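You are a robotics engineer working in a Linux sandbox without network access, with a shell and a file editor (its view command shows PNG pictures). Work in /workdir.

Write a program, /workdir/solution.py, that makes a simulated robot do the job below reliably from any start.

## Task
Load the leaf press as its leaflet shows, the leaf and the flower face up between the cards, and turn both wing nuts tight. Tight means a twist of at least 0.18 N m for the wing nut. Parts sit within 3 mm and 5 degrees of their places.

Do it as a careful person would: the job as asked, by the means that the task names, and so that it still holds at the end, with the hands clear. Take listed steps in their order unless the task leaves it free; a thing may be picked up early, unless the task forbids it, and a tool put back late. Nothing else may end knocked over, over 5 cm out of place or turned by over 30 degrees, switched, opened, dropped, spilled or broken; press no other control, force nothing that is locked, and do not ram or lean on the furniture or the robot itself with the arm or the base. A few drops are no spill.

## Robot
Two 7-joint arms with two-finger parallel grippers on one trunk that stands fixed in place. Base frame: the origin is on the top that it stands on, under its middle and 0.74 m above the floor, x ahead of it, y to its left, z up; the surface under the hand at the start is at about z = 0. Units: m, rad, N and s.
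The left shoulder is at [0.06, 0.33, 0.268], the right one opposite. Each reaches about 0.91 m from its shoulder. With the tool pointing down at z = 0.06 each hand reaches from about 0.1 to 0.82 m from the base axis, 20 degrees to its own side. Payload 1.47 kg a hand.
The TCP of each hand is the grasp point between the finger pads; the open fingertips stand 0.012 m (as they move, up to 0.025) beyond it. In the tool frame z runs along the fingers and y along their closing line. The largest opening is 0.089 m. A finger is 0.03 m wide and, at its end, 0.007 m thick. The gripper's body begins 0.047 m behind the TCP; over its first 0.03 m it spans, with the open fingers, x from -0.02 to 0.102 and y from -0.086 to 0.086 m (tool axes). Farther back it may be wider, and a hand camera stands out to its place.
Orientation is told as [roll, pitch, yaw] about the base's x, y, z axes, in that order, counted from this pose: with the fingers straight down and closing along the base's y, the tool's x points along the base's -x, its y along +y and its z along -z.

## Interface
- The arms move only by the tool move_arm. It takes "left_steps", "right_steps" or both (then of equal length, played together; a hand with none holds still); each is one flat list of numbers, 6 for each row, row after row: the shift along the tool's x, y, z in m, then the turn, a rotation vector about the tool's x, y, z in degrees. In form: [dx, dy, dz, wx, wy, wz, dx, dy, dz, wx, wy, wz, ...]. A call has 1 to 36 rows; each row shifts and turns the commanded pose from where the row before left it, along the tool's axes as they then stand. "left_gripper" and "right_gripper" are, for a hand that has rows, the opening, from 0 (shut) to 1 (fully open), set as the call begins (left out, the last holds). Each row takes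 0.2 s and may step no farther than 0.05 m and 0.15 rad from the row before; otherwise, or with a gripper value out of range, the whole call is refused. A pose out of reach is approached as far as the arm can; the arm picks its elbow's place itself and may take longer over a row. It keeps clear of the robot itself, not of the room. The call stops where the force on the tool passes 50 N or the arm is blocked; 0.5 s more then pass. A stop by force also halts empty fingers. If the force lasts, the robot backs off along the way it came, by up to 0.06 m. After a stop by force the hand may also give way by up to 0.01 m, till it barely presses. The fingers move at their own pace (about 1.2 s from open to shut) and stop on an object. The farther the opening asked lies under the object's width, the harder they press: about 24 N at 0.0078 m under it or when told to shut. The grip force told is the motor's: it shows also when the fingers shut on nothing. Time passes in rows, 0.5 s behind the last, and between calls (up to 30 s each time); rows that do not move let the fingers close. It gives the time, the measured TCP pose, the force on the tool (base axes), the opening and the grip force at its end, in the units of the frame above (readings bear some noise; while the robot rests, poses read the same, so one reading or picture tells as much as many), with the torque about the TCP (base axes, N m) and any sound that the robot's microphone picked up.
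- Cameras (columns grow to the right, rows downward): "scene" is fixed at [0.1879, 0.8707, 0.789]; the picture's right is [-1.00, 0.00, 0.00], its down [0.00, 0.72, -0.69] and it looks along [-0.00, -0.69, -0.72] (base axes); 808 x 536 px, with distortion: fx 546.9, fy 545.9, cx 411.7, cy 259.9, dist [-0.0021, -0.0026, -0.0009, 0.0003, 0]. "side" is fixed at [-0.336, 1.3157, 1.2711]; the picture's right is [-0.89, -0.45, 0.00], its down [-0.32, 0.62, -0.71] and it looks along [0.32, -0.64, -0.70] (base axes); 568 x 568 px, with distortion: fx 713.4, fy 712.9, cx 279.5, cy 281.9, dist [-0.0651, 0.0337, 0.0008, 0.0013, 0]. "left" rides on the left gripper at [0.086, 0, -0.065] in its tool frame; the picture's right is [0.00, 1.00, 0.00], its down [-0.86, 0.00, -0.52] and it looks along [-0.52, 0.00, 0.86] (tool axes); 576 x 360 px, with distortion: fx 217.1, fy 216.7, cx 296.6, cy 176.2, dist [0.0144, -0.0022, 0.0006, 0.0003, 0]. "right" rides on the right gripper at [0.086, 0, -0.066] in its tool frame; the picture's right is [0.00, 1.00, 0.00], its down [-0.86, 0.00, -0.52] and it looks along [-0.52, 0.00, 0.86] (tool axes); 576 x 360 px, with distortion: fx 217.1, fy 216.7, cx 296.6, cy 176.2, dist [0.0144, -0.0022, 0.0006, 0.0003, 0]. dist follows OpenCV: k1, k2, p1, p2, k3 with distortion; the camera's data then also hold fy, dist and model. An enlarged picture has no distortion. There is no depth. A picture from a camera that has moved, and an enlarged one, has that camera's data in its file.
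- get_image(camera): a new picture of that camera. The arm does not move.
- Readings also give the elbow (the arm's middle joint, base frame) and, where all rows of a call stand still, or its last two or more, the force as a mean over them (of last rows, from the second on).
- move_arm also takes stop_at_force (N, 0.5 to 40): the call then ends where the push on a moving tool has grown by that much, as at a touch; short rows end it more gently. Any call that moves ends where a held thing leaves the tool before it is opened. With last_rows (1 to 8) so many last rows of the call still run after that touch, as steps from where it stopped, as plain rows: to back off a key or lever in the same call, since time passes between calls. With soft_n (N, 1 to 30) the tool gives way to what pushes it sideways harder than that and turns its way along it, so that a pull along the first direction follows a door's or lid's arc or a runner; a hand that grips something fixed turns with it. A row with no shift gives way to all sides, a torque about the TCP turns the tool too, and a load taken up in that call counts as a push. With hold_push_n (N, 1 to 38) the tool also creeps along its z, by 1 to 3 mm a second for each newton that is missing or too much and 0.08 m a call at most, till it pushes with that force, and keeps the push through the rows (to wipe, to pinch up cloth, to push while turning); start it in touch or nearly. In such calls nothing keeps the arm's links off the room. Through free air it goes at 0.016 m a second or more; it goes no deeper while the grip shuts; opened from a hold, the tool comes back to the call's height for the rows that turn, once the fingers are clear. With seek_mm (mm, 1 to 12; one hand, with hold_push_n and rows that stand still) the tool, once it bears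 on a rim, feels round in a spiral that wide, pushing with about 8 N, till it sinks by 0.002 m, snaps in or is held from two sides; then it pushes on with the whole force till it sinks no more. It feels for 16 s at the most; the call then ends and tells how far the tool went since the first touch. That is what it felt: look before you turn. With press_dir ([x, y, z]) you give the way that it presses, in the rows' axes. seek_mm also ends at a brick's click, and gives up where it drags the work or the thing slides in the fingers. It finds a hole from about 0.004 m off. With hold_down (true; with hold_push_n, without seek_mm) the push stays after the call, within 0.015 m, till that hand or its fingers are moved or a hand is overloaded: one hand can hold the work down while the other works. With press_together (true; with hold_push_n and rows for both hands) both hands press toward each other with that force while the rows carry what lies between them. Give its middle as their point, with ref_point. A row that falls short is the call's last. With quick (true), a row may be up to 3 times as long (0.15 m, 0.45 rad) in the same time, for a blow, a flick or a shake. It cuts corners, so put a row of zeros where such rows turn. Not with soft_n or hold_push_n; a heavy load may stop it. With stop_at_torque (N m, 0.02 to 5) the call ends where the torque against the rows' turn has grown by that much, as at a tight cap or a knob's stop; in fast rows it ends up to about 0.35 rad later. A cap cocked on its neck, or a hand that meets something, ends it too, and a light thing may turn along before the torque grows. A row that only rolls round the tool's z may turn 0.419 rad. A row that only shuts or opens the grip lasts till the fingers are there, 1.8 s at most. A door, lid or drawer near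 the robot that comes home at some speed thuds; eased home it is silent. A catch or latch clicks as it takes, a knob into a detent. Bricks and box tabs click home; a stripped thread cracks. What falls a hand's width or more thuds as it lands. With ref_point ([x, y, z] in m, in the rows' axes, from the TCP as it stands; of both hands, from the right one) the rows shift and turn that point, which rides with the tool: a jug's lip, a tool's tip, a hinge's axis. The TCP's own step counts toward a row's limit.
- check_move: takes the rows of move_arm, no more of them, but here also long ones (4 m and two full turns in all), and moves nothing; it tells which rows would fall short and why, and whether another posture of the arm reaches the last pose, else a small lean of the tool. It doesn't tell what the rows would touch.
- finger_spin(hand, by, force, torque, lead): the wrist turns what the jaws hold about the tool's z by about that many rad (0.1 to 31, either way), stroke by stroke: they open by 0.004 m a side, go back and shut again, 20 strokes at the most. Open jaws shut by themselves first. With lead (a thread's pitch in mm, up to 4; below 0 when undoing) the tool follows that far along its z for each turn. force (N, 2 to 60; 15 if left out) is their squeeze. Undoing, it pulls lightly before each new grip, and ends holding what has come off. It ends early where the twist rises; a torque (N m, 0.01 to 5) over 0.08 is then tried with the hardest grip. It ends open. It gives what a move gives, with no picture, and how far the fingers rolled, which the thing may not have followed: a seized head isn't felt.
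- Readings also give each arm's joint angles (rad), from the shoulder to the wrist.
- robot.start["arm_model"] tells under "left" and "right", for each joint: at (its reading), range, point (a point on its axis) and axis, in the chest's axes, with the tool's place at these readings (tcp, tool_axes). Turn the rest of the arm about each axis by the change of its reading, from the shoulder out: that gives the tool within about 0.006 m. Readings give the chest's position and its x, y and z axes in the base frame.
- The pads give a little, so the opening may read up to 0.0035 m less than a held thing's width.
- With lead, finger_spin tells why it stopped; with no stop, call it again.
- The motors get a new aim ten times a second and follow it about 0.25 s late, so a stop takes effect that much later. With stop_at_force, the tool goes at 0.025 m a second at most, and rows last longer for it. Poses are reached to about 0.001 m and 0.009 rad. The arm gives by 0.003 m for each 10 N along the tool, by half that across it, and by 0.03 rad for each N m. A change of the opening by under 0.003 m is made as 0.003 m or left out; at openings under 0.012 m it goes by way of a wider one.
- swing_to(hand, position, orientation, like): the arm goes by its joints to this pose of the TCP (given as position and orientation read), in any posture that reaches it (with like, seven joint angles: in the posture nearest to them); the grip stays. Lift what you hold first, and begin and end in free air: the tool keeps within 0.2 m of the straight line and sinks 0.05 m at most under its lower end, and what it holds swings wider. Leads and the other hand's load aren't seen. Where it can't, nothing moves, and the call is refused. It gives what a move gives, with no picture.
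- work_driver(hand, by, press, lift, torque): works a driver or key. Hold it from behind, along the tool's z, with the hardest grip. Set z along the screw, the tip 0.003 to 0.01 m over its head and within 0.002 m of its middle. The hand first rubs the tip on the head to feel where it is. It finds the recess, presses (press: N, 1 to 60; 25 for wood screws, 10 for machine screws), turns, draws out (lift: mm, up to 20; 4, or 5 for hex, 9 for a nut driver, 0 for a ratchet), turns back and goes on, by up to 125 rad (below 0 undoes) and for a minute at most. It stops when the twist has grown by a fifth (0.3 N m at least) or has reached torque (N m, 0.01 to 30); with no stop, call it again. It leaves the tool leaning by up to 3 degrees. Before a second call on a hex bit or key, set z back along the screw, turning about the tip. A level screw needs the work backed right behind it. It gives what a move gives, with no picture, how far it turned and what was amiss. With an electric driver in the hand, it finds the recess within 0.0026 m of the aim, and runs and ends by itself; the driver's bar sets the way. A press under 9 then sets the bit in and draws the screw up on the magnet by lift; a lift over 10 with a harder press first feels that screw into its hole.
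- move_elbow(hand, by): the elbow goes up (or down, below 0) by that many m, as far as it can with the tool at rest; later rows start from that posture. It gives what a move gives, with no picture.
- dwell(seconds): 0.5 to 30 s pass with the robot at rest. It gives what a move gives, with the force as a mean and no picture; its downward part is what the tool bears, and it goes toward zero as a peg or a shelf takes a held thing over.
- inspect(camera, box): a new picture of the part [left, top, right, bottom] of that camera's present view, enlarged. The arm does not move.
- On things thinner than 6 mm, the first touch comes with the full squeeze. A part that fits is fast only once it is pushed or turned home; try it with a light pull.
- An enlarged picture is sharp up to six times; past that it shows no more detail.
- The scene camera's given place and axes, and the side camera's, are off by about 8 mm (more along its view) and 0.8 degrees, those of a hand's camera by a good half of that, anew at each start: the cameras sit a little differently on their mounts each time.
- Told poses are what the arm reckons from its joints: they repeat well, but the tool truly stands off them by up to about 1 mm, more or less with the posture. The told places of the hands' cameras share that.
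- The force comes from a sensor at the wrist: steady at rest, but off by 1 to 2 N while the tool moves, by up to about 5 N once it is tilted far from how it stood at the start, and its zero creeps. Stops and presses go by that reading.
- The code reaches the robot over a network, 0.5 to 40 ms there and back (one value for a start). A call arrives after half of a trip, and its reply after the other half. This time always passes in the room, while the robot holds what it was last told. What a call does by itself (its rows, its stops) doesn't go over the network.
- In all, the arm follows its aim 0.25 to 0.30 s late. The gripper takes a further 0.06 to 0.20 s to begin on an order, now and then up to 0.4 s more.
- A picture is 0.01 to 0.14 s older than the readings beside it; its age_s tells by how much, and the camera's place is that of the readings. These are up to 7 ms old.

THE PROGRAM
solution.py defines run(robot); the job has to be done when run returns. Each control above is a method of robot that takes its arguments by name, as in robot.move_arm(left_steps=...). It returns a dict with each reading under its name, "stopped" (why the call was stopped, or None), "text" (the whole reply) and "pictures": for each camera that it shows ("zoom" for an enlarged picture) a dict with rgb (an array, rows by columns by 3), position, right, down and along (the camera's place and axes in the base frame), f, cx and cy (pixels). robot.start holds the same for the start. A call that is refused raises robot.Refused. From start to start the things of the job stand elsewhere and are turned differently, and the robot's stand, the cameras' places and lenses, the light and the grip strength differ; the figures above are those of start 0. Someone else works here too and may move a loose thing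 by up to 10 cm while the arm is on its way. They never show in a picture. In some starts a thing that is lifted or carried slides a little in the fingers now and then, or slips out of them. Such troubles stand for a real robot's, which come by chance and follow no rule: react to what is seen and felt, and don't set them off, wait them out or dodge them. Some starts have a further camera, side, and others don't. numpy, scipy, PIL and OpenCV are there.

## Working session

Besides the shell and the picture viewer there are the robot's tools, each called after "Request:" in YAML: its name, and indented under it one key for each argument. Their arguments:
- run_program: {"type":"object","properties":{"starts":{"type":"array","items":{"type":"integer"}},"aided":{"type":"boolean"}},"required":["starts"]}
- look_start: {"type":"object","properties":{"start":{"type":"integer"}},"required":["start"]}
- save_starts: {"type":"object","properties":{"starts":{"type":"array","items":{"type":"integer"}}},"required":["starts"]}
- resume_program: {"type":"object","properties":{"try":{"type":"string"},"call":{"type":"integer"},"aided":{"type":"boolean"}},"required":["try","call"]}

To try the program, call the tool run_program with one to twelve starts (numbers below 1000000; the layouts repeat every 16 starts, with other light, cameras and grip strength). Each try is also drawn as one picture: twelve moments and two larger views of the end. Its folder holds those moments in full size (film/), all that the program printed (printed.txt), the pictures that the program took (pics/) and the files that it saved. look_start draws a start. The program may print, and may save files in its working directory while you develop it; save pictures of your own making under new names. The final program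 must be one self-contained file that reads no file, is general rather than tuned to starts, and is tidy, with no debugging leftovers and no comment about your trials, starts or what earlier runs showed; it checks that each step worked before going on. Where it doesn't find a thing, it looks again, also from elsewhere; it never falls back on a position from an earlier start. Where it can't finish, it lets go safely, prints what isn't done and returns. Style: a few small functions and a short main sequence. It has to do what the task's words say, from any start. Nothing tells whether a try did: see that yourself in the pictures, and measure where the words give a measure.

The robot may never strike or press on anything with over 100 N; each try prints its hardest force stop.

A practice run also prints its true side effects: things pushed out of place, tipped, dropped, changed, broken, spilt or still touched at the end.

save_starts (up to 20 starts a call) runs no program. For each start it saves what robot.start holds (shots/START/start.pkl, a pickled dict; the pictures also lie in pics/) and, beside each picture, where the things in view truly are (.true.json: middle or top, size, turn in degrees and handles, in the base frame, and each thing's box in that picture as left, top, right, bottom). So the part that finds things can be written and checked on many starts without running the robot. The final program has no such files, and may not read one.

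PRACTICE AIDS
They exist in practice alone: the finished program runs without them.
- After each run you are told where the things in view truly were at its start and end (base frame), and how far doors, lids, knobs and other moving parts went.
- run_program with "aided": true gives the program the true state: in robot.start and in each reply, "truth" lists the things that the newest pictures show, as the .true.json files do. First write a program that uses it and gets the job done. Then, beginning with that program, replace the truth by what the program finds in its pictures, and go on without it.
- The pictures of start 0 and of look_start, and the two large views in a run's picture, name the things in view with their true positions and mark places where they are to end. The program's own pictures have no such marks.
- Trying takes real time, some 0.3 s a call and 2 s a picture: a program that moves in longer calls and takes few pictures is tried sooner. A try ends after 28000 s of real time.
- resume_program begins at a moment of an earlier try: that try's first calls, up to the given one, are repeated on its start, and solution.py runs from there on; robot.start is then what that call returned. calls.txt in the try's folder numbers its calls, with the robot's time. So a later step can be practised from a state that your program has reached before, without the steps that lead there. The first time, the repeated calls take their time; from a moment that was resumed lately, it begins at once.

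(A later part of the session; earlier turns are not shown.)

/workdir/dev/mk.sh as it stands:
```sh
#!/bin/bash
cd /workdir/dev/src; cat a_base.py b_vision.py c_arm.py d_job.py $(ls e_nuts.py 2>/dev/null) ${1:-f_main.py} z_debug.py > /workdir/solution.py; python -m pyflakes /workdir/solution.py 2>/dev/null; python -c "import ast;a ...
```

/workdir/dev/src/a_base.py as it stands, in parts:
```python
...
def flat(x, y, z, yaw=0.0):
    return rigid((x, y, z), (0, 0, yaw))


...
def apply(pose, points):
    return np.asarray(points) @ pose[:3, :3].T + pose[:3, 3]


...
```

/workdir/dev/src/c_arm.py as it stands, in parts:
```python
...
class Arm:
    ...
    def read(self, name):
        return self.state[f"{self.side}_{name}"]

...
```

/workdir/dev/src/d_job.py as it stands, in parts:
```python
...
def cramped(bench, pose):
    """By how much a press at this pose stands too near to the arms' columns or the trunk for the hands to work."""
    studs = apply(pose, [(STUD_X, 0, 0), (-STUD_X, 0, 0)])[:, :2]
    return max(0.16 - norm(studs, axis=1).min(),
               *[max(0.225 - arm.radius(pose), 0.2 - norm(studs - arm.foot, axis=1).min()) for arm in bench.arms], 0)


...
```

```bash
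cd /workdir; cat dev/src/d_job.py
```

```text
# ---------------------------------------------------------------- the workplace

class Bench:
    """The arms and what is known of the things on the table."""

    def __init__(self, robot):
        self.arms = [Arm(robot, "left"), Arm(robot, "right")]
        self.things = []  # what lies about loose
        self.slots = []  # where layers lay on their rests
        self.press = self.leaflets = None
        self.stack = []
        self.tight = []  # the ends of the press (1, -1) whose nuts are done
        self.tried = Counter()
        self.surveys = 0

    @property
    def stack_top(self):
        return SIZE["base"][2] + sum(SIZE[kind][2] for kind in self.stack)

    def stud(self, end):
        return apply(self.press.pose, (end * STUD_X, 0, STUD_TOP - SIZE["base"][2]))

    def loose(self, kind):
        """The things of a kind that are not yet part of the press."""
        if kind == "nut":
            def fitted(pose):
                return pose[2, 3] > 0.03 and any(apart(pose, flat(*self.stud(end))) < 0.03 for end in self.tight)
        else:
            def fitted(pose):
                return apart(pose, self.press.pose) < 0.025 and abs(pose[:3, 0] @ self.press.pose[:3, 0]) > 0.995
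        return [thing for thing in self.things if thing.kind == kind and not fitted(thing.pose)]

    def use(self, arm):
        for other in self.arms:
            if other is not arm:
                other.park()

    def gaps(self, points, skip=None):
        """How far the points stay from the leaflets and from each known thing."""
        beside = abs(points[:, 1:2] - self.leaflets[:, 1]) < 0.03
        ahead = np.where(beside, self.leaflets[:, 0], 1).min(1) + 0.5 * points[:, 2] - points[:, 0]
        blocks = [(flat(*nut_middle(thing.pose)), NUT_BLOCK) if thing.kind == "nut" else (thing.pose, SIZE[thing.kind])
                  for thing in self.things if thing is not skip]
        if skip is not self.press:
            blocks.append((flat(0, 0, self.stack_top - SIZE["base"][2]) @ self.press.pose, SIZE["base"]))
            blocks += [(flat(*self.stud(end)), NUT_BLOCK if end in self.tight else (0.006, 0.006)) for end in (1, -1)]
        gaps = [ahead.min()]
        for pose, size in blocks:
            top = 0.01 if size is NUT_BLOCK else 0
            gaps.append((np.c_[abs(apply(inv(pose), points)[:, :2]), apply(inv(pose), points)[:, 2]]
                         - (size[0] / 2, size[1] / 2, top)).max(1).min())
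        return np.array(gaps)

    def crowding(self, pose, opening, skip=None):
        """A cost for how near the hand comes to other things at this pose."""
        return np.maximum(0.018 - self.gaps(apply(pose, hand_points(opening)), skip), 0).sum()

    def choose(self, options, purpose):
        """Of (cost, poses, plan) take the cheapest whose poses one arm reaches, and clear the way for that arm.
        Choices that were made before for the same purpose count as dearer."""
        ranked = []
        for (cost, poses, plan), arm in product(options, self.arms):
            twists, radii = [abs(arm.twist(pose)) for pose in poses], np.array([arm.radius(pose) for pose in poses])
            if max(twists) < 2.85 and radii.max() < 0.71:
                key = (purpose, arm.side, *np.round(split(poses[0]) / (0.03, 0.03, 1, 0.7, 0.2, 0.2)))
                cost += 0.002 * max(twists) + 0.02 * abs(radii - 0.42).max() + 0.002 * arm.parked
                cost += 0.1 * max(0.25 - min(norm(pose[:2, 3] - arm.foot * (1, -1)) for pose in poses), 0)
                ranked.append((cost + 0.004 * self.tried[key], key, arm, poses, plan))
        for _, key, arm, poses, plan in sorted(ranked, key=lambda item: item[0])[:120]:
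            self.use(arm)
            if all(arm.reaches(pose) for pose in poses):
                self.tried[key] += 1
                log('choose',purpose,arm.side,_,split(poses[0]))
                return arm, plan
        raise Mishap(f"no hand reaches to {purpose}")


def survey(bench):
    """Look over the table from high up, each time from other places, and list what lies there."""
    x, shift, lean = ((0.36, 0, 0.17), (0.4, 0.09, 0.22), (0.31, -0.07, 0.17))[bench.surveys % 3]
    bench.surveys += 1
    views = []
    for arm in bench.arms:
        bench.use(arm)
        for y in (0.05, 0.3, 0.55):
            arm.travel(hand(x, arm.sign * y + shift, SURVEY_HEIGHT - 0.02, 0, lean), SURVEY_HEIGHT - 0.02)
            arm.grip(FULL_OPENING)
            views.append(arm.look())
    shapes = [("card", 0.017), ("card" if bench.stack else "base", bench.stack_top)]
    for arm in bench.arms:
        if not arm.calibrated:
            calibrate(bench, arm, find_slabs(views, shapes))
    slabs = find_slabs(views, shapes)
    find_press(bench, slabs)
    nuts = [nut for nut in find_nuts(views, bench.press, bench.stack_top)
            if not any(slab.kind == "flower" and covers(slab, nut.pose, 0) for slab in slabs)
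            and abs(nut.pose[1, 3] - bench.press.pose[1, 3]) < 0.33]
    nuts += [thing for thing in bench.things if thing.kind == "nut" and thing.pose[2, 3] > 0.03
             and all(apart(thing.pose, nut.pose) > 0.022 for nut in nuts)]
    bench.things = slabs + sorted(nuts, key=lambda nut: apart(nut.pose, bench.press.pose))
    wanted = Counter(ORDER[len(bench.stack):] + ("nut",) * (2 - len(bench.tight)))
    bench.things = [thing for kind, count in wanted.items() for thing in bench.loose(kind)[:count]]
    if bench.leaflets is None:
        bench.leaflets = find_leaflets(views)
        bench.slots = [flat(*thing.pose[:2, 3], REST_TOP, yaw_of(thing.pose)) for thing in bench.things
                       if thing.kind not in ("board", "nut")]
        sideways = [thing.pose[1, 3] for thing in bench.things + [bench.press]]
        for arm in bench.arms:
            arm.lane_span = (min(sideways) + 0.1, max(sideways) - 0.1)
    log('survey',[(t.kind,*np.round(t.pose[:3,3]*1e3).astype(int).tolist(),int(np.degrees(yaw_of(t.pose)))) for t in bench.things+[bench.press]],bench.leaflets[bench.leaflets[:,0].argmin()])


def find_press(bench, slabs):
    """Take the bare base, or else the slab nearest to where the press stood, for the press."""
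    if bench.stack:
        slabs = sorted(slabs, key=lambda slab: apart(slab.pose, bench.press.pose))
        slabs = [slab for slab in slabs if slab.kind == bench.stack[-1] and apart(slab.pose, bench.press.pose) < 0.15]
    else:
        slabs = [slab for slab in slabs if slab.kind == "base"]
    if slabs:
        pose = flat(*slabs[0].pose[:2, 3], SIZE["base"][2], yaw_of(slabs[0].pose))
        bench.press = Thing("base", facing(pose, bench.press.pose[:3, 0] if bench.stack else (1, 0, 0)))
    elif bench.press is None:
        raise Mishap("the press base was not seen")


def calibrate(bench, arm, slabs):
    """Find how the hand's camera truly sits, by looking at a card or blotter from all sides."""
    slabs = [slab for slab in slabs if slab.kind in ("card", "leaf", "flower")][:5]
    if not slabs:
        raise Mishap("no card was seen")
    slab = min(slabs, key=lambda slab: abs(arm.radius(slab.pose) - 0.42) + 0.1 * (slab.kind != "card"))
    pose = flat(*slab.pose[:2, 3], REST_TOP + SIZE[slab.kind][2], yaw_of(slab.pose))
    bench.use(arm)
    views = []
    poses = [pose @ hand(0, 0, 0, turn) @ flat(-back, 0, -height) for turn in np.arange(4) * PI / 2
             for back, height in (((0, 0.08), (0.01, 0.16)) if round(turn / PI * 2) % 2 == 0 else ((0.06, 0.13),))]
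    for goal in sorted(poses, key=lambda goal: round(arm.twist(goal), 1)):
        if abs(arm.twist(goal)) < 2.85 and arm.reaches(goal):
            arm.travel(goal)
            views.append(arm.look(pose, SLAB_VIEW))
    if len(views) < 3:
        raise Mishap("the card cannot be seen from enough sides")
    arm.mount, arm.calibrated = solve_mount(views, Thing(slab.kind, pose)), True


def persist(bench, what, step, *arguments):
    """Repeat a step until it reports that it is done; after a mishap let go, and look over the table again."""
    look_again = False
    for _ in range(TRIES):
        try:
            if look_again:
                let_go(bench)
                survey(bench)
            look_again = False
            if step(bench, *arguments):
                log('DONE',what,bench.arms[0].state['t'],bench.arms[1].state['t'])
                checkpoint(bench)
                return
        except Mishap as mishap:
            print(f"{what}: {mishap}")
            look_again = True
    raise Unfinished(what)


def let_go(bench):
    """Put back what a hand still holds, and lift the hands clear."""
    for arm in bench.arms:
        origin, arm.taken_from = arm.taken_from, None
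        if origin is not None and arm.holds():
            put_down(arm, origin)
        elif not arm.parked:
            if arm.read("gripper_force") > 4:
                arm.ease()
                arm.grip(arm.read("grip_width") + 0.008)
            arm.retreat()


# ---------------------------------------------------------------- taking and putting

def take(arm, goal, width, spare, margin=0.012):
    """Bring the open fingers down to the goal and close them on something of this width. They may stop short
    of the goal by the spare distance, on the table or a rest."""
    arm.grip(min(width + margin, FULL_OPENING))
    approach = goal[:3, 2]
    arm.go(rigid(-0.07 * approach) @ goal)
    if arm.feel(0.04 * approach, 6, 0.004):
        raise Mishap("something is in the hand's way")
    arm.settle(rigid(-0.03 * approach) @ goal)
    short = arm.feel(0.03 * approach)
    if short > spare:
        raise Mishap("the fingers came down on something")
    if short:
        arm.go(rigid(-0.0012 * approach) @ arm.aim)
    arm.grip(max(width - 0.006, 0))
    arm.follow([arm.aim])
    log('took',arm.read('grip_width'),arm.read('gripper_force'),short,arm.read('contact_force'))
    if not arm.holds() or abs(arm.read("grip_width") - width) > 0.004:
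        raise Mishap("the fingers did not close on the part")
    arm.taken_from = arm.pose()


def carry(arm, goal):
    small = arm.read("grip_width") < 0.04
    arm.travel(goal, NUT_CARRY_HEIGHT if small else CARRY_HEIGHT)
    if not arm.holds():
        raise Mishap("the part slipped out")


def release(arm):
    arm.taken_from = None
    arm.grip(arm.read("grip_width") + 0.012)
    arm.rise(max(CARRY_HEIGHT - arm.aim[2, 3], 0.04))


def put_down(arm, goal):
    """Carry the load over the goal, lower it until it is there or touches, and let go."""
    carry(arm, flat(0, 0, 0.03) @ goal)
    arm.feel((0, 0, -0.03), 4)
    release(arm)


def slab_grasps(slab):
    """(cost, hand pose in the slab's frame) for ways to take a slab by its long edges; the plain ones come first."""
    _, width, thickness = SIZE[slab.kind]
    offsets = (0, 0.03, -0.03) + ((0.06, -0.06) if thickness > 0.01 else ())
    leans = (0, 0.26, -0.26) + ((0.52, -0.45) if thickness > 0.01 else ())
    for offset, lean, azimuth in product(offsets, leans, (0, PI)):
        depth = min(0.0068, slab.pose[2, 3] - 0.015 * abs(np.sin(lean)) - 0.0007)
        yield 0.15 * abs(offset) + 0.03 * abs(lean), hand(offset, 0, -depth, azimuth, lean) @ flat(0, 0, -fingertip(width))


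def is_plain(grasp):
    return abs(grasp[0, 3]) < 1e-6 and abs(grasp[0, 2]) < 1e-6


def lookout(goal):
    """Where the hand stands to look at what it will take at the goal."""
    return goal @ flat(0, 0, -0.11)


def take_slab(bench, arm, slab, grasp):
    """Look at the slab from close by and take it."""
    for _ in range(3):
        arm.travel(lookout(slab.pose @ grasp))
        arm.grip(FULL_OPENING)
        before, slab.pose = slab.pose, fit_lying(arm.look(slab.pose, SLAB_VIEW), slab)
        if apart(before, slab.pose) < 0.008 and before[:3, 2] @ slab.pose[:3, 2] > 0.995:
            break
    goal = slab.pose @ grasp
    lowest = apply(goal, hand_points(SIZE[slab.kind][1]))[:, 2].min()
    goal = flat(0, 0, max(0.0005 - lowest, 0)) @ goal
    take(arm, goal, SIZE[slab.kind][1], 0.004)
    arm.rise(0.03)


def shift_slab(bench, slab, places):
    """Move a slab to the best of (cost, pose) that can be reached, taking it wherever the fingers find room."""
    opening = SIZE[slab.kind][1] + 0.012
    options = [(cost + place_cost + bench.crowding(slab.pose @ grasp, opening, slab)
                + bench.crowding(place @ grasp, opening, slab),
                [slab.pose @ grasp, lookout(slab.pose @ grasp), place @ grasp], (grasp, place))
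               for cost, grasp in slab_grasps(slab) for place_cost, place in places]
    arm, (grasp, place) = bench.choose(options, f"shift the {slab.kind}")
    take_slab(bench, arm, slab, grasp)
    put_down(arm, place @ inv(slab.pose) @ arm.taken_from)
    slab.pose = place


# ---------------------------------------------------------------- the press

def cramped(bench, pose):
    """By how much a press at this pose stands too near to the arms' columns or the trunk for the hands to work."""
    studs = apply(pose, [(STUD_X, 0, 0), (-STUD_X, 0, 0)])[:, :2]
    return max(0.16 - norm(studs, axis=1).min(),
               *[max(0.225 - arm.radius(pose), 0.2 - norm(studs - arm.foot, axis=1).min()) for arm in bench.arms], 0)


def make_room(bench):
    """Move the base a little if it stands where the hands cannot work on it."""
    if cramped(bench, bench.press.pose) < 0.02:
        return True
    outline = np.array(list(product(np.linspace(-0.105, 0.105, 15), (-0.036, 0, 0.036), (-0.015,))))
    places = []
    for dx, dy, turn in product(np.arange(-0.02, 0.11, 0.01), np.arange(-0.08, 0.09, 0.01), np.arange(-0.6, 0.7, 0.15)):
        pose = flat(dx, dy, 0) @ bench.press.pose @ flat(0, 0, 0, turn)
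        if cramped(bench, pose) < 0.018:
            gaps = bench.gaps(apply(pose, outline), bench.press)
            if gaps.min() > 0.012:
                places.append((cramped(bench, pose) + np.maximum(0.035 - gaps, 0).sum()
                               + 0.2 * np.hypot(dx, dy) + 0.01 * abs(turn), pose))
    if not places:
        return True
    places = sorted(places, key=lambda item: item[0])[:3]
    log('room',[(c,p[:2,3],yaw_of(p)) for c,p in places])
    shift_slab(bench, bench.press, places)
    bench.press.pose = facing(bench.press.pose, (1, 0, 0))
    return True


def sight_stud(bench, arm, end, reach):
    """Look at a stud's tip from where the hand stands, and shift the press's pose to match."""
    stud = flat(*bench.stud(end))
    tip = find_disc(arm.look(stud, [2 * reach + 0.008] * 2), stud, STUD_TIP_RADIUS, reach)
    if tip is None:
        raise Mishap("the stud is not where it was")
    bench.press.pose = rigid(tip - stud[:3, 3]) @ bench.press.pose


def sight_press(bench, arm, azimuth):
    """Measure the press's pose by the stud under the camera and the base's long edges. Gives the view."""
    press = bench.press
    arm.travel(hand(*press.pose[:2, 3], LOOK_HEIGHT - 0.02, azimuth))
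    arm.grip(FULL_OPENING)
    view = arm.look(press.pose, SLAB_VIEW)
    end = 1 if arm.aim[:3, 0] @ press.pose[:3, 0] > 0 else -1
    sight_stud(bench, arm, end, 0.016)

    def about_stud(yaw):
        return flat(*bench.stud(end)[:2], SIZE["base"][2], yaw) @ flat(-end * STUD_X, 0, 0)

    match, pose = max((fit_slab(view, about_stud(yaw_of(press.pose) + turn), SIZE["base"], (0, 1, 0, 0, 0, 1), (0.0015,) * 2)
                       for turn in np.linspace(-0.07, 0.07, 15)), key=lambda item: item[0])
    press.pose = about_stud(yaw_of(pose))
    log('press',match,press.pose[:2,3],np.degrees(yaw_of(press.pose)),(inv(pose)@press.pose)[1,3]*1e3)
    if match < 0.35:
        raise Mishap("the base's edges are not clear")
    return view


def seat_of(bench, kind):
    """The pose of the next layer once it lies in the press."""
    return flat(0, 0, bench.stack_top + SIZE[kind][2] - SIZE["base"][2]) @ bench.press.pose


def layer_is_in(bench, kind):
    """Whether the layer lies on top of the stack with both studs through it."""
    over = [(0, [bench.press.pose @ hand(0, 0, LOOK_HEIGHT - SIZE["base"][2], turn)], turn) for turn in (0, PI)]
    arm, turn = bench.choose(over, f"check layer {len(bench.stack) + 1}")
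    view = sight_press(bench, arm, yaw_of(bench.press.pose) + turn)
    seat = seat_of(bench, kind)
    match, pose = fit_slab(view, seat, SIZE[kind], (1, 1, 1, 0, 0, 1), (0.002, 0.0015), bright=False)
    log('check',classify(view,seat).kind,match,(inv(seat)@pose)[:3,3]*1e3)
    return classify(view, seat).kind == kind and match > 0.4 and norm(pose[:3, 3] - seat[:3, 3]) < 0.005


def pose_in_hand(arm, kind, guess):
    """The pose of the held layer in the tool frame, from its long edges and the hole under the camera."""
    end = np.sign(guess[0, 0])
    view = arm.look(arm.pose() @ guess @ flat(end * 0.06, 0, 0), (0.1, 0.08))
    match, pose = fit_slab(view, view.tool @ guess, (0.26, *SIZE[kind][1:]), (0, 1, 1, 0, 1, 1), (0.008, 0.004, 0.002), False)
    hole = find_disc(view, pose @ flat(end * STUD_X, 0, 0), HOLE_RADIUS, 0.015, hole=True)
    log('in hand',match,(inv(guess)@inv(view.tool)@pose)[:3,3]*1e3,Rotation.from_matrix((inv(guess)@inv(view.tool)@pose)[:3,:3]).as_rotvec()*1e3)
    if match < 0.5 or hole is None:
        raise Mishap(f"the {kind} does not sit right in the fingers")
    return inv(view.tool) @ pose @ flat(apply(inv(pose), hole)[0] - end * STUD_X, 0, 0)


def thread_layer(bench, arm, kind, seat, held):
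    """Lower the held layer over the studs until it or the fingertips meet the stack, and let go."""
    drop = STUD_TOP + 0.008 - bench.stack_top
    hover = flat(0, 0, drop) @ seat
    carry(arm, hover @ inv(held))
    for _ in range(3):
        held = pose_in_hand(arm, kind, held)
        arm.settle(hover @ inv(held))
        height = arm.feel((0, 0, -drop - 0.004), 4) - 0.004
        log('lowered',height,arm.read('contact_force'),arm.read('moment'))
        if -0.003 < height < 0.0065:
            release(arm)
            return
        arm.go(hover @ inv(held))
    raise Mishap(f"the {kind} does not go over the studs")


def add_layer(bench, kind):
    """Put the next layer into the press. A layer that cannot be taken by its middle is first laid on a free slot."""
    if bench.tried[kind, len(bench.stack)] and layer_is_in(bench, kind):
        bench.stack.append(kind)
        return True
    options, seat = [], seat_of(bench, kind)
    for slab in bench.loose(kind):
        for cost, grasp in slab_grasps(slab):
            cost += bench.crowding(slab.pose @ grasp, SIZE[kind][1] + 0.012, slab)
            poses = [slab.pose @ grasp, lookout(slab.pose @ grasp)]
            if is_plain(grasp):
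                for turn, extra in ((0, 0), (PI, 0.05 * (kind in ("leaf", "flower")))):
                    goal = seat @ flat(0, 0, 0, turn) @ grasp
                    options.append((cost + extra, poses + [goal, lookout(goal)], (slab, grasp, turn)))
            elif bench.stack:
                options.append((cost + 0.003, poses, (slab, grasp, None)))
    if not options:
        raise Mishap(f"no {kind} was seen")
    arm, (slab, grasp, turn) = bench.choose(options, f"take layer {len(bench.stack) + 1}")
    if turn is None:
        free = [flat(0, 0, SIZE[kind][2]) @ slot for slot in bench.slots
                if all(apart(slot, thing.pose) > 0.05 for thing in bench.things)]
        shift_slab(bench, slab, [(max(0.26 - min(other.radius(slot) for other in bench.arms), 0) / 5, slot @ flat(0, 0, 0, turn))
                                 for slot in free for turn in (0, PI)])
        return False
    sight_press(bench, arm, split(seat @ flat(0, 0, 0, turn) @ grasp)[3])
    take_slab(bench, arm, slab, grasp)
    bench.things.remove(slab)
    bench.tried[kind, len(bench.stack)] += 1
    thread_layer(bench, arm, kind, seat_of(bench, kind) @ flat(0, 0, 0, turn), inv(arm.taken_from) @ slab.pose)
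    if not layer_is_in(bench, kind):
        raise Mishap(f"the {kind} does not lie in the press")
    bench.stack.append(kind)
    return True
```

```bash
cd /workdir; cat dev/src/e_nuts.py dev/src/f_main.py dev/src/z_debug.py
```

```text
# ---------------------------------------------------------------- the wing nuts

def overlook(point, azimuth):
    """Where the hand stands for its camera to look almost straight down on a point."""
    return hand(point[0], point[1], max(point[2] + 0.06, 0.1), azimuth) @ flat(-0.068, 0, 0)


def look_down(bench, point, purpose, azimuths=np.arange(8) * PI / 4):
    """Bring a hand's camera over the point."""
    goals = [overlook(point, azimuth) for azimuth in azimuths]
    arm, goal = bench.choose([(bench.crowding(goal, 0.04), [goal], goal) for goal in goals], purpose)
    arm.travel(goal)
    return arm


def sight_nut(bench, arm, nut):
    place = nut_middle(nut.pose)
    levels = (bench.stack_top,) if place[2] > 0.035 else (0, REST_TOP)
    try:
        nut.pose = fit_nut(arm.look(flat(*place), (0.08, 0.08)), place, levels)
    except Mishap:
        bench.things = [thing for thing in bench.things if thing is not nut]
        raise


def take_nut(bench, arm, nut, grasp, width, margin):
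    """Look at the nut once more with the hand turned as it will take it, and take it."""
    before = nut.pose
    arm.travel(overlook(nut_middle(before), split(before @ grasp)[3]))
    sight_nut(bench, arm, nut)
    if before[:3, 2] @ nut.pose[:3, 2] < 0.9:
        raise Mishap("the nut lies otherwise than before")
    nut.pose = facing(nut.pose, before[:3, 0])
    take(arm, nut.pose @ grasp, width, 0.003, margin)
    arm.rise(0.03)


def stand_nut_up(bench, nut):
    """Take a lying nut by its wing tips and tip it onto its hub on the top board. Where the camera has no room
    on the wings' side, the nut is only laid there, turned a better way."""
    if nut.pose[2, 1] < 0:
        nut.pose = nut.pose @ flat(0, 0, 0, PI)
    lying = nut.pose @ rigid(turn=(-PI / 2, 0, 0)) @ flat(0, 0, fingertip(NUT_SPAN) - 0.0055, -PI / 2)
    middle, options = flat(*bench.press.pose[:2, 3], bench.stack_top), []
    for ahead, turn, lean, extra in ((0.0225, 0, 1.1, 0), (0.0135, PI, 0, 0.1)):
        grasp = inv(nut.pose) @ lying @ hand(ahead, 0, 0, turn)
        for azimuth in np.arange(12) * PI / 6:
            held = hand(0, 0, 0, azimuth, lean) @ inv(grasp)
            low = apply(held, np.vstack(nut_pieces()))[:, 2].min()
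            goal = middle @ flat(-held[0, 3], -held[1, 3], -low - 0.001) @ held @ grasp
            cost = extra + bench.crowding(nut.pose @ grasp, NUT_SPAN + 0.011, nut) + bench.crowding(goal, NUT_SPAN)
            look = overlook(nut_middle(nut.pose), split(nut.pose @ grasp)[3])
            options.append((cost, [nut.pose @ grasp, look, goal, flat(0, 0, 0.04) @ goal], (grasp, goal)))
    arm, (grasp, goal) = bench.choose(options, "stand a nut up")
    take_nut(bench, arm, nut, grasp, NUT_SPAN, 0.011)
    put_down(arm, goal)
    nut.pose = middle


def wing_grasp(azimuth):
    """The hand's pose, in an upright nut's frame, with its fingers on the faces of the wings."""
    return hand(0, 0, HUB_HEIGHT + 0.0015 + fingertip(0.014), azimuth)


def strokes(bench, end, azimuth):
    """(cost, poses, azimuth) for a half turn of a hand over a stud that begins at the azimuth."""
    poses = [flat(*bench.stud(end)[:2], bench.stack_top) @ wing_grasp(azimuth - turn) for turn in np.linspace(0, PI, 5)]
    return sum(bench.crowding(pose, 0.044, bench.press) for pose in poses), poses, azimuth


def start_nut(bench, nut, end):
    """Take an upright nut and set it on the tip of a stud."""
    options = [(cost + bench.crowding(nut.pose @ wing_grasp(turn), 0.01, nut),
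                [nut.pose @ wing_grasp(turn), overlook(nut_middle(nut.pose), yaw_of(nut.pose) + turn),
                 overlook(bench.stud(end), azimuth - PI / 2), *poses], (turn, azimuth))
               for cost, poses, azimuth in [strokes(bench, end, azimuth) for azimuth in np.arange(16) * PI / 8]
               for turn in (0, PI)]
    arm, (turn, azimuth) = bench.choose(options, "set a nut on")
    take_nut(bench, arm, nut, wing_grasp(turn), WING_THICKNESS, 0.007)
    held = inv(arm.taken_from) @ nut.pose
    log('held',held[:3,3]*1e3)
    carry(arm, overlook(bench.stud(end), azimuth - PI / 2))
    sight_stud(bench, arm, end, 0.024)
    above = hand(*bench.stud(end), azimuth) @ flat(-held[0, 3], 0, -held[2, 3] - 0.004)
    arm.go(flat(0, 0, 0.01) @ above)
    arm.settle(above)
    weight = arm.read("contact_force")[2]
    arm.feel((0, 0, -0.009), 3, 0.001)
    for _ in range(2):
        arm.follow([arm.yielding()] * 5, hold_push_n=9)
    sunk = above[2, 3] - arm.pose()[2, 3] - 0.004
    log('sunk',sunk,arm.read('contact_force'),TRUTH(arm))
    if not 0.0017 < sunk < 0.0055 and not catches(arm, weight):
        raise Mishap("the nut does not sit on the stud")
    arm.taken_from = None
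    return arm, azimuth


def catches(arm, weight):
    """Whether the held nut, given a quarter turn, holds on to the stud under a light pull."""
    arm.follow([arm.aim @ flat(0, 0, 0, angle) for angle in np.linspace(0, PI / 2, 12)], hold_push_n=9, stop_at_torque=0.09)
    arm.ease()
    arm.rise(0.004)
    caught = arm.read("contact_force")[2] < weight - 1.2
    log('catch',weight,arm.read('contact_force'))
    arm.rise(-0.004 if caught else 0.01)
    return caught


def regrip_nut(bench, end):
    """Take hold of a nut that already sits on the stud. Gives the arm and its azimuth, or None if the stud is bare."""
    nut = Thing("nut", flat(*bench.stud(end)[:2], bench.stack_top))
    arm = look_down(bench, bench.stud(end), "look at a stud")
    try:
        sight_nut(bench, arm, nut)
    except Mishap:
        return None
    with suppress(Mishap):
        sight_stud(bench, arm, end, 0.02)
    if apart(nut.pose, flat(*bench.stud(end))) > 0.009 or nut.pose[2, 2] < 0.5:
        return None
    bench.press.pose = flat(*(nut.pose[:3, 3] - bench.stud(end))[:2], 0) @ bench.press.pose
    options = [strokes(bench, end, yaw_of(nut.pose) + turn) for turn in (0, PI)]
    arm, azimuth = bench.choose(options, "take a nut on its stud")
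    goal = flat(*bench.stud(end)[:2], bench.stack_top) @ wing_grasp(azimuth)
    arm.travel(lookout(goal))
    take(arm, goal, WING_THICKNESS, 0.009, 0.007)
    arm.taken_from = None
    return arm, azimuth


def half_turn(arm, azimuth, twists):
    """Turn the held nut until the hand stands half a turn from the azimuth; True as soon as the nut is tight.
    Once it bites, the steps get short, their twists are listed, and a firmer push keeps the loose press still."""
    def remaining():
        return wrap(split(arm.pose())[3] - azimuth + PI / 2) + PI / 2

    while remaining() > 0.03:
        if twists and arm.read("contact_force")[2] < 20:
            for push in (17, 25, 25):
                arm.follow([arm.yielding()] * 4, hold_push_n=push)
        step = min(remaining(), 0.08 if twists else 0.4)
        arm.follow([arm.yielding() @ flat(0, 0, 0, step * share) for share in (1 / 3, 2 / 3, 1, 1, 1)],
                   hold_push_n=25 if twists else 13)
        twist = arm.read("moment")[2] - arm.idle_moment
        if twists or twist > 0.08:
            twists.append(twist)
            log('  step',remaining(),twist,arm.read('contact_force'),TRUTH(arm))
        if len(twists) > 2 and np.mean(twists[-3:]) > (TIGHT_TWIST if len(twists) < 16 else LEAST_TWIST):
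            return True
        if len(twists) > 3 and max(twists[-4:]) < 0.06:
            twists.clear()
        if len(twists) > 22:
            raise Mishap("the nut does not get tight")
    return False


def screw_down(bench, arm, azimuth):
    """Turn the held nut down in half turns from the azimuth until it is tight on the top board."""
    heights, twists = [], []
    while len(heights) < 6 or heights[-1] < heights[-6] - PITCH / 2:
        before = arm.pose()[:2, 3]
        tight = half_turn(arm, azimuth, twists)
        log('stroke',split(arm.pose())[:4],arm.read('contact_force'),arm.read('moment')[2],arm.idle_moment,TRUTH(arm))
        if not arm.holds():
            raise Mishap("the fingers lost the nut")
        arm.ease()
        heights.append(arm.pose()[2, 3])
        if tight:
            release(arm)
            if heights[-1] - wing_grasp(0)[2, 3] > bench.stack_top + 0.0025:
                raise Mishap("the nut jams above the board")
            return
        start = hand(*(before + arm.pose()[:2, 3]) / 2, heights[-1], azimuth)
        arm.grip(0.044)
        arm.follow([start @ flat(0, 0, 0, angle) for angle in np.linspace(PI, 0, 9)])
        arm.settle(start)
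        arm.grip(0)
    raise Mishap("the nut does not run down the thread")


def add_nut(bench, end):
    """Put a nut on the stud at this end of the press and turn it tight."""
    hold = regrip_nut(bench, end) if bench.tried["nut", end] else None
    if hold is None:
        bench.tried["nut", end] = 0
        if not bench.loose("nut"):
            raise Mishap("no wing nut was seen")
        nut = min(bench.loose("nut"), key=lambda nut: apart(nut.pose, bench.press.pose))
        sight_nut(bench, look_down(bench, nut_middle(nut.pose), "look at a nut"), nut)
        if nut.pose[2, 2] < 0.5:
            stand_nut_up(bench, nut)
            return False
        bench.tried["nut", end] += 1
        hold = start_nut(bench, nut, end)
        bench.things.remove(nut)
    screw_down(bench, *hold)
    bench.tight.append(end)
    return True


def first_look(bench):
    for arm in bench.arms:
        arm.park()
    survey(bench)
    return True


def clear_hands(bench):
    let_go(bench)
    for arm in bench.arms:
        arm.park()
    return True


def run(robot):
    bench = Bench(robot)
    try:
        persist(bench, "finding the parts", first_look)
        persist(bench, "making room", make_room)
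        for number, kind in enumerate(ORDER, 1):
            persist(bench, f"layer {number} ({kind})", add_layer, kind)
        for number, end in enumerate((1, -1), 1):
            persist(bench, f"wing nut {number}", add_nut, end)
    except Unfinished as step:
        print(f"Not done: {step} and all after it.")
    with suppress(Mishap, robot.Refused):
        clear_hands(bench)


import pickle, os
np.set_printoptions(precision=4,suppress=True,linewidth=200)
VIEWS=[]
def fmt(a):
    if isinstance(a,(float,np.floating)): return '%.4g'%a
    if isinstance(a,(list,tuple)): return '['+' '.join(fmt(x) for x in a)+']'
    return str(a)
def log(*a):
    with open('log.txt','a') as f: f.write(' '.join(fmt(x) for x in a)+'\n')
def note(arm,options):
    r=arm.state; ex=[l[:200] for l in r['text'].split('\n') if not l.startswith(('t:','left_','right_','chest','stopped')) and 'joints allow' not in l]
    if r['stopped'] or ex or arm.read('elbow')[2]<0.33: log(' *',r['t'],arm.side,split(arm.pose()),arm.read('contact_force'),'elb',arm.read('elbow')[2],(r['stopped'] or '')[:130],ex)
def keep(v):
    VIEWS.append(dict(rgb=v.rgb.astype(np.uint8),f=v.focal,c=v.centre,tool=v.tool,mount=v.arm.mount,side=v.arm.side,t=v.arm.state['t'])); log('pic',len(VIEWS)-1); pickle.dump(VIEWS[-1],open('v%03d.pkl'%(len(VIEWS)-1),'wb')); return v
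def checkpoint(bench):
    t=max(a.state['t'] for a in bench.arms)
    d={k:v for k,v in bench.__dict__.items() if k not in('arms','things','press')}; d['things']=[(t_.kind,t_.pose) for t_ in bench.things]; d['press']=bench.press.pose
    d['arms']=[{k:v for k,v in a.__dict__.items() if k not in('robot','state')} for a in bench.arms]
    pickle.dump(d,open('cp_%d_%d.pkl'%(len(bench.stack),len(bench.tight)),'wb'))
def restore(robot,path):
    d=pickle.load(open(path,'rb')); b=Bench.__new__(Bench); b.__dict__.update(d); b.things=[Thing(*t) for t in d['things']]; b.press=Thing('base',d['press']); b.arms=[]
    for s in d['arms']:
        a=Arm.__new__(Arm); a.__dict__.update(s); a.robot=robot; a.state=robot.dwell(seconds=0.5); a.resync(); b.arms.append(a)
    return b
def TRUTH(arm):
    p=arm.pose()[:2,3]
    return [(t['centre'][:2], t['yaw']) for t in arm.state.get('truth',[]) if t['name'] == 'press base' or t['name']=='wing nut' and norm(p-t['centre'][:2])<0.03]
```

```bash
cd /workdir; python - <<'E'
import re
p='dev/src/d_job.py'; s=open(p).read()
old=s[s.index("    for dx, dy, turn in product(np.arange(-0.02, 0.11"):s.index("    if not places:\n        return True")]
new='''    for dx, dy, turn in product(np.arange(-0.02, 0.11, 0.01), np.arange(-0.08, 0.09, 0.01), np.linspace(-0.42, 0.42, 7)):
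        pose = flat(dx, dy, 0) @ bench.press.pose @ flat(0, 0, 0, turn)
        if cramped(bench, pose) < 0.018:
            gaps = bench.gaps(apply(pose, outline), bench.press)
            if gaps.min() > 0.012:
                places.append((cramped(bench, pose) + np.maximum(0.035 - gaps, 0).sum() + 0.01 * abs(turn)
                               + 0.2 * np.hypot(dx, dy) + 0.05 * (np.hypot(dx, dy) > 0.043), pose))
'''
s=s.replace(old,new); open(p,'w').write(s)
E
dev/mk.sh; cat dev/t18.py; cat dev/lg.sh; ls; ls runs 2>/dev/null | tail -3
```

```text
from off import *
from lay import things
import types
for s in range(16):
    T=things(s); b=[t for t in T if t['name']=='press base'][0]
    pose=facing(flat(*b['centre'][:2],0.015,np.radians(b['yaw'])),(1,0,0))
    studs=apply(pose,[(STUD_X,0,0),(-STUD_X,0,0)])[:,:2]
    feet=np.array([(0.06,0.33),(0.06,-0.33)])
    print(s,b['centre'][:2],round(np.degrees(yaw_of(pose))),'pole %.3f'%norm(studs,axis=1).min(),'mid-foot %.3f'%norm(feet-pose[:2,3],axis=1).min(),'stud-foot %.3f'%min(norm(studs-f,axis=1).min() for f in feet))
#!/bin/bash
d=$(ls -d /workdir/runs/*_start$1 | tail -1); grep -v '^pic' $d/log.txt | cut -c1-${C:-210}
dev
pics
runs
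shots
solution.py
start0
029_start37
029_start38
029_start42
```

Request:
run_program:
  starts: [48,50,52,53,54,58]
  aided: true

```text
start 48: the program ran to its end; ended at 1520 s after 1009 calls; force stops 0; side effects: none; picture: runs/030_start48/film.png
truly, at the start (base frame, m): press base middle [0.216, 0.057, 0.027], turned 2.0 degrees; corrugated card middle [0.33, 0.353, 0.016], turned 20.0 degrees; leaf blotter middle [0.254, -0.208, 0.016], turned -21.0 degrees; corrugated card middle [0.3, 0.433, 0.016], turned 20.0 degrees; flower blotter middle [0.359, 0.272, 0.016], turned 20.0 degrees; corrugated card middle [0.284, -0.127, 0.016], turned -21.0 degrees; top board middle [0.176, 0.526, 0.018], turned 174.0 degrees; wing nut middle [0.423, 0.137, 0.007], turned -157.0 degrees; wing nut middle [0.378, 0.027, 0.007], turned -50.0 degrees; leaf press leaflet middle [0.608, 0.136, 0.133], turned -94.0 degrees; long slatted rest middle [0.315, 0.393, 0.007], turned -70.0 degrees; mesh screen middle [0.357, 0.761, 0.06], turned 0.0 degrees; short slatted rest middle [0.269, -0.168, 0.007], turned -111.0 degrees; mesh screen middle [0.357, 0.797, 0.06], turned 0.0 degrees; mesh screen middle [0.357, 0.833, 0.06], turned 0.0 degrees
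truly, at the end (base frame, m): press base middle [0.21, 0.059, 0.027], turned -25.0 degrees; corrugated card middle [0.209, 0.059, 0.032], turned -25.0 degrees; leaf blotter middle [0.21, 0.06, 0.021], turned -26.0 degrees; corrugated card middle [0.21, 0.059, 0.025], turned -25.0 degrees; flower blotter middle [0.21, 0.059, 0.028], turned -25.0 degrees; corrugated card middle [0.211, 0.059, 0.018], turned -26.0 degrees; top board middle [0.21, 0.059, 0.04], turned 155.0 degrees; wing nut middle [0.132, 0.096, 0.055], turned 130.0 degrees; wing nut middle [0.287, 0.022, 0.055], turned -9.0 degrees; mesh screen middle [0.357, 0.761, 0.06], turned 0.0 degrees; mesh screen middle [0.357, 0.797, 0.06], turned 0.0 degrees; mesh screen middle [0.357, 0.833, 0.06], turned 0.0 degrees; flower brew flagon middle [0.377, -0.805, 0.068], turned -90.0 degrees; mesh screen middle [0.357, 0.869, 0.06], turned 0.0 degrees; screen stand middle [0.357, 0.815, 0.018], turned -90.0 degrees; red airlock middle [0.417, -0.552, 0.051], turned -90.0 degrees
making room: the right arm stopped short: stopped in row 15 (right hand): the held thing left the tool; the commanded pose is now the measured one
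layer 6 (board): the left arm stopped short: stopped in row 14 (left hand): the held thing left the tool; the commanded pose is now the measured one

start 50: the program ran to its end; ended at 1460 s after 988 calls; force stops 0; side effects: none; picture: runs/030_start50/film.png
truly, at the start (base frame, m): press base middle [0.259, -0.194, 0.027], turned 16.0 degrees; corrugated card middle [0.263, 0.103, 0.016], turned -7.0 degrees; leaf blotter middle [0.364, -0.44, 0.016], turned -9.0 degrees; corrugated card middle [0.273, 0.189, 0.016], turned -7.0 degrees; flower blotter middle [0.253, 0.018, 0.016], turned -7.0 degrees; corrugated card middle [0.378, -0.355, 0.016], turned -9.0 degrees; top board middle [0.369, 0.348, 0.006], turned -42.0 degrees; wing nut middle [0.338, -0.08, 0.007], turned 11.0 degrees; wing nut middle [0.396, -0.14, 0.007], turned -88.0 degrees; leaf press leaflet middle [0.565, -0.061, 0.133], turned -93.0 degrees; short slatted rest middle [0.371, -0.397, 0.007], turned -99.0 degrees; long slatted rest middle [0.268, 0.146, 0.007], turned -97.0 degrees; root brew flagon middle [0.377, -0.575, 0.068], turned -90.0 degrees; airlock bell middle [0.252, -0.525, 0.016], turned -90.0 degrees; yellow bung middle [0.262, -0.595, 0.014], turned -90.0 degrees
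truly, at the end (base frame, m): press base middle [0.242, -0.16, 0.027], turned -13.0 degrees; corrugated card middle [0.242, -0.16, 0.032], turned -13.0 degrees; leaf blotter middle [0.241, -0.16, 0.021], turned -12.0 degrees; corrugated card middle [0.242, -0.16, 0.025], turned -13.0 degrees; flower blotter middle [0.242, -0.159, 0.028], turned -13.0 degrees; corrugated card middle [0.242, -0.161, 0.018], turned -13.0 degrees; top board middle [0.242, -0.16, 0.04], turned 167.0 degrees; wing nut middle [0.325, -0.179, 0.055], turned 148.0 degrees; wing nut middle [0.158, -0.141, 0.055], turned 108.0 degrees; red airlock middle [0.417, -0.752, 0.051], turned -90.0 degrees; mesh screen middle [0.357, 0.561, 0.06], turned 0.0 degrees; root brew flagon middle [0.377, -0.575, 0.068], turned -90.0 degrees; yellow bung middle [0.262, -0.595, 0.014], turned -90.0 degrees; screen stand middle [0.357, 0.615, 0.018], turned -90.0 degrees; airlock block middle [0.417, -0.79, 0.017], turned -90.0 degrees; safe roof middle [0.172, 0.645, 0.017], turned -90.0 degrees
making room: the right arm stopped short: stopped in row 9 (right hand): the held thing left the tool; the commanded pose is now the measured one
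layer 6 (board): the left arm stopped short: stopped in row 11 (left hand): the held thing left the tool; the commanded pose is now the measured one

start 52: the program ran to its end; ended at 1408 s after 953 calls; force stops 0; side effects: none; picture: runs/030_start52/film.png
truly, at the start (base frame, m): press base middle [0.23, 0.155, 0.027], turned 164.0 degrees; corrugated card middle [0.263, 0.472, 0.016], turned -9.0 degrees; leaf blotter middle [0.235, -0.153, 0.016], turned 5.0 degrees; corrugated card middle [0.277, 0.557, 0.016], turned -9.0 degrees; flower blotter middle [0.249, 0.387, 0.016], turned -9.0 degrees; corrugated card middle [0.227, -0.068, 0.016], turned 5.0 degrees; top board middle [0.392, 0.6, 0.016], turned 136.0 degrees; wing nut middle [0.333, 0.25, 0.007], turned -177.0 degrees; wing nut middle [0.43, 0.137, 0.007], turned -92.0 degrees; leaf press leaflet middle [0.614, 0.232, 0.133], turned -94.0 degrees; short slatted rest middle [0.231, -0.11, 0.007], turned -85.0 degrees; root brew flagon middle [0.377, -0.275, 0.068], turned -90.0 degrees; safe roof middle [0.172, 0.945, 0.017], turned -90.0 degrees; mesh screen middle [0.357, 0.861, 0.06], turned 0.0 degrees; airlock bell middle [0.252, -0.225, 0.016], turned -90.0 degrees; mesh screen middle [0.357, 0.897, 0.06], turned 0.0 degrees
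truly, at the end (base frame, m): press base middle [0.224, 0.134, 0.027], turned 167.0 degrees; corrugated card middle [0.223, 0.135, 0.032], turned -13.0 degrees; leaf blotter middle [0.223, 0.134, 0.021], turned -13.0 degrees; corrugated card middle [0.223, 0.134, 0.025], turned -13.0 degrees; flower blotter middle [0.223, 0.134, 0.028], turned -13.0 degrees; corrugated card middle [0.223, 0.134, 0.018], turned -13.0 degrees; top board middle [0.223, 0.135, 0.04], turned 167.0 degrees; wing nut middle [0.308, 0.115, 0.055], turned 92.0 degrees; wing nut middle [0.14, 0.153, 0.055], turned 146.0 degrees; flower brew flagon middle [0.377, -0.705, 0.068], turned -90.0 degrees; mesh screen middle [0.357, 0.861, 0.06], turned 0.0 degrees; mesh screen middle [0.357, 0.897, 0.06], turned 0.0 degrees; mesh screen middle [0.357, 0.933, 0.06], turned 0.0 degrees; mesh screen middle [0.357, 0.969, 0.06], turned 0.0 degrees; screen stand middle [0.357, 0.915, 0.018], turned -90.0 degrees; long slatted rest middle [0.27, 0.514, 0.007], turned -99.0 degrees
wing nut 2: the left arm stopped short: out of reach

start 53: the program ran to its end; ended at 871 s after 524 calls; force stops 0; side effects: none; picture: runs/030_start53/film.png
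truly, at the start (base frame, m): press base middle [0.192, -0.167, 0.027], turned 159.0 degrees; corrugated card middle [0.271, 0.104, 0.016], turned 2.0 degrees; leaf blotter middle [0.316, -0.414, 0.016], turned -16.0 degrees; corrugated card middle [0.267, 0.19, 0.016], turned 2.0 degrees; flower blotter middle [0.274, 0.018, 0.016], turned 2.0 degrees; corrugated card middle [0.339, -0.331, 0.016], turned -16.0 degrees; top board middle [0.302, 0.329, 0.016], turned -97.0 degrees; wing nut middle [0.352, -0.222, 0.007], turned 107.0 degrees; wing nut middle [0.412, -0.133, 0.007], turned 12.0 degrees; short slatted rest middle [0.328, -0.373, 0.007], turned -106.0 degrees; leaf press leaflet middle [0.598, -0.205, 0.133], turned -88.0 degrees; root brew flagon middle [0.377, -0.575, 0.068], turned -90.0 degrees; airlock bell middle [0.252, -0.525, 0.016], turned -90.0 degrees; yellow bung middle [0.262, -0.595, 0.014], turned -90.0 degrees; yellow airlock cap middle [0.417, -0.66, 0.006], turned -90.0 degrees; long slatted rest middle [0.269, 0.147, 0.007], turned -88.0 degrees
truly, at the end (base frame, m): press base middle [0.193, -0.166, 0.027], turned 159.0 degrees; corrugated card middle [0.192, -0.166, 0.025], turned -22.0 degrees; leaf blotter middle [0.194, -0.166, 0.021], turned -21.0 degrees; corrugated card middle [0.285, -0.155, 0.02], turned -23.0 degrees; flower blotter middle [0.193, -0.166, 0.028], turned -21.0 degrees; corrugated card middle [0.193, -0.166, 0.018], turned -21.0 degrees; top board middle [0.302, 0.329, 0.016], turned -97.0 degrees; wing nut middle [0.352, -0.222, 0.007], turned 107.0 degrees; wing nut middle [0.412, -0.133, 0.007], turned 12.0 degrees; red airlock middle [0.417, -0.752, 0.051], turned -90.0 degrees; mesh screen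 middle [0.357, 0.561, 0.06], turned 0.0 degrees; root brew flagon middle [0.377, -0.575, 0.068], turned -90.0 degrees; yellow bung middle [0.262, -0.595, 0.014], turned -90.0 degrees; screen stand middle [0.357, 0.615, 0.018], turned -90.0 degrees; airlock block middle [0.417, -0.79, 0.017], turned -90.0 degrees; yellow airlock cap middle [0.417, -0.66, 0.006], turned -90.0 degrees
layer 3 (card): the right arm stopped short: stopped in row 3 (right hand): the held thing left the tool; the commanded pose is now the measured one
layer 5 (card): the right arm stopped short: stopped in row 14 (right hand): the held thing left the tool; the commanded pose is now the measured one
layer 5 (card): no card was seen
layer 5 (card): no card was seen
layer 5 (card): no card was seen
layer 5 (card): no card was seen
Not done: layer 5 (card) and all after it.

start 54: the program ran to its end; ended at 1517 s after 916 calls; force stops 0; side effects: none; picture: runs/030_start54/film.png
truly, at the start (base frame, m): press base middle [0.233, 0.06, 0.027], turned -174.0 degrees; corrugated card middle [0.32, 0.296, 0.016], turned -2.0 degrees; leaf blotter middle [0.225, -0.197, 0.016], turned 15.0 degrees; corrugated card middle [0.323, 0.382, 0.016], turned -2.0 degrees; flower blotter middle [0.317, 0.21, 0.016], turned -2.0 degrees; corrugated card middle [0.202, -0.114, 0.016], turned 15.0 degrees; top board middle [0.243, 0.52, 0.017], turned -64.0 degrees; wing nut middle [0.428, 0.102, 0.007], turned -52.0 degrees; wing nut middle [0.359, -0.034, 0.007], turned -18.0 degrees; long slatted rest middle [0.322, 0.339, 0.007], turned -92.0 degrees; leaf press leaflet middle [0.588, 0.156, 0.133], turned -99.0 degrees; mesh screen middle [0.357, 0.761, 0.06], turned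 0.0 degrees; short slatted rest middle [0.213, -0.156, 0.007], turned -75.0 degrees
truly, at the end (base frame, m): press base middle [0.23, 0.068, 0.027], turned -176.0 degrees; corrugated card middle [0.229, 0.068, 0.032], turned 4.0 degrees; leaf blotter middle [0.23, 0.069, 0.021], turned 4.0 degrees; corrugated card middle [0.23, 0.068, 0.025], turned 3.0 degrees; flower blotter middle [0.23, 0.068, 0.028], turned 4.0 degrees; corrugated card middle [0.229, 0.069, 0.018], turned 4.0 degrees; top board middle [0.229, 0.068, 0.04], turned -176.0 degrees; wing nut middle [0.394, 0.062, 0.007], turned -115.0 degrees; wing nut middle [0.316, 0.073, 0.055], turned -1.0 degrees; mesh screen middle [0.357, 0.761, 0.06], turned 0.0 degrees; mesh screen middle [0.357, 0.797, 0.06], turned 0.0 degrees; mesh screen middle [0.357, 0.833, 0.06], turned 0.0 degrees; flower brew flagon middle [0.377, -0.805, 0.068], turned -90.0 degrees; screen stand middle [0.357, 0.815, 0.018], turned -90.0 degrees; red airlock middle [0.417, -0.552, 0.051], turned -90.0 degrees; airlock block middle [0.417, -0.59, 0.017], turned -90.0 degrees
wing nut 2: the left arm stopped short: stopped in row 7 (left hand): the held thing left the tool; the commanded pose is now the measured one
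wing nut 2: the right arm stopped short: stopped in row 1 (right hand): the held thing left the tool; the commanded pose is now the measured one
wing nut 2: the right arm stopped short: stopped in row 1 (right hand): the held thing left the tool; the commanded pose is now the measured one
wing nut 2: the right arm stopped short: stopped in row 1 (right hand): the held thing left the tool; the commanded pose is now the measured one
wing nut 2: the right arm stopped short: stopped in row 1 (right hand): the held thing left the tool; the commanded pose is now the measured one
wing nut 2: the fingers did not close on the part
Not done: wing nut 2 and all after it.

start 58: the program ran to its end; ended at 1359 s after 901 calls; force stops 0; side effects: none; picture: runs/030_start58/film.png
truly, at the start (base frame, m): press base middle [0.166, -0.183, 0.027], turned 11.0 degrees; corrugated card middle [0.218, 0.062, 0.016], turned 6.0 degrees; leaf blotter middle [0.276, -0.481, 0.016], turned -11.0 degrees; corrugated card middle [0.209, 0.147, 0.016], turned 6.0 degrees; flower blotter middle [0.227, -0.024, 0.016], turned 6.0 degrees; corrugated card middle [0.292, -0.397, 0.016], turned -11.0 degrees; top board middle [0.364, 0.31, 0.006], turned -77.0 degrees; wing nut middle [0.318, -0.158, 0.007], turned -178.0 degrees; wing nut middle [0.315, -0.243, 0.007], turned -150.0 degrees; leaf press leaflet middle [0.531, -0.091, 0.133], turned -87.0 degrees; root brew flagon middle [0.327, -0.625, 0.068], turned -90.0 degrees; short slatted rest middle [0.284, -0.439, 0.007], turned -101.0 degrees; airlock bell middle [0.202, -0.575, 0.016], turned -90.0 degrees; long slatted rest middle [0.213, 0.105, 0.007], turned -84.0 degrees; yellow airlock cap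 middle [0.367, -0.71, 0.006], turned -90.0 degrees; red airlock middle [0.367, -0.802, 0.051], turned -90.0 degrees
truly, at the end (base frame, m): press base middle [0.156, -0.142, 0.027], turned -6.0 degrees; corrugated card middle [0.156, -0.141, 0.032], turned -6.0 degrees; leaf blotter middle [0.156, -0.142, 0.021], turned -6.0 degrees; corrugated card middle [0.156, -0.141, 0.025], turned -6.0 degrees; flower blotter middle [0.156, -0.141, 0.028], turned -6.0 degrees; corrugated card middle [0.156, -0.142, 0.018], turned -6.0 degrees; top board middle [0.157, -0.141, 0.04], turned 174.0 degrees; wing nut middle [0.242, -0.151, 0.055], turned -24.0 degrees; wing nut middle [0.071, -0.133, 0.055], turned 107.0 degrees; mesh screen middle [0.307, 0.619, 0.06], turned 0.0 degrees; root brew flagon middle [0.327, -0.625, 0.068], turned -90.0 degrees; red airlock middle [0.367, -0.802, 0.051], turned -90.0 degrees; mesh screen middle [0.307, 0.583, 0.06], turned 0.0 degrees; mesh screen middle [0.307, 0.547, 0.06], turned 0.0 degrees; yellow bung middle [0.212, -0.645, 0.014], turned -90.0 degrees; yellow airlock cap middle [0.367, -0.71, 0.006], turned -90.0 degrees
```

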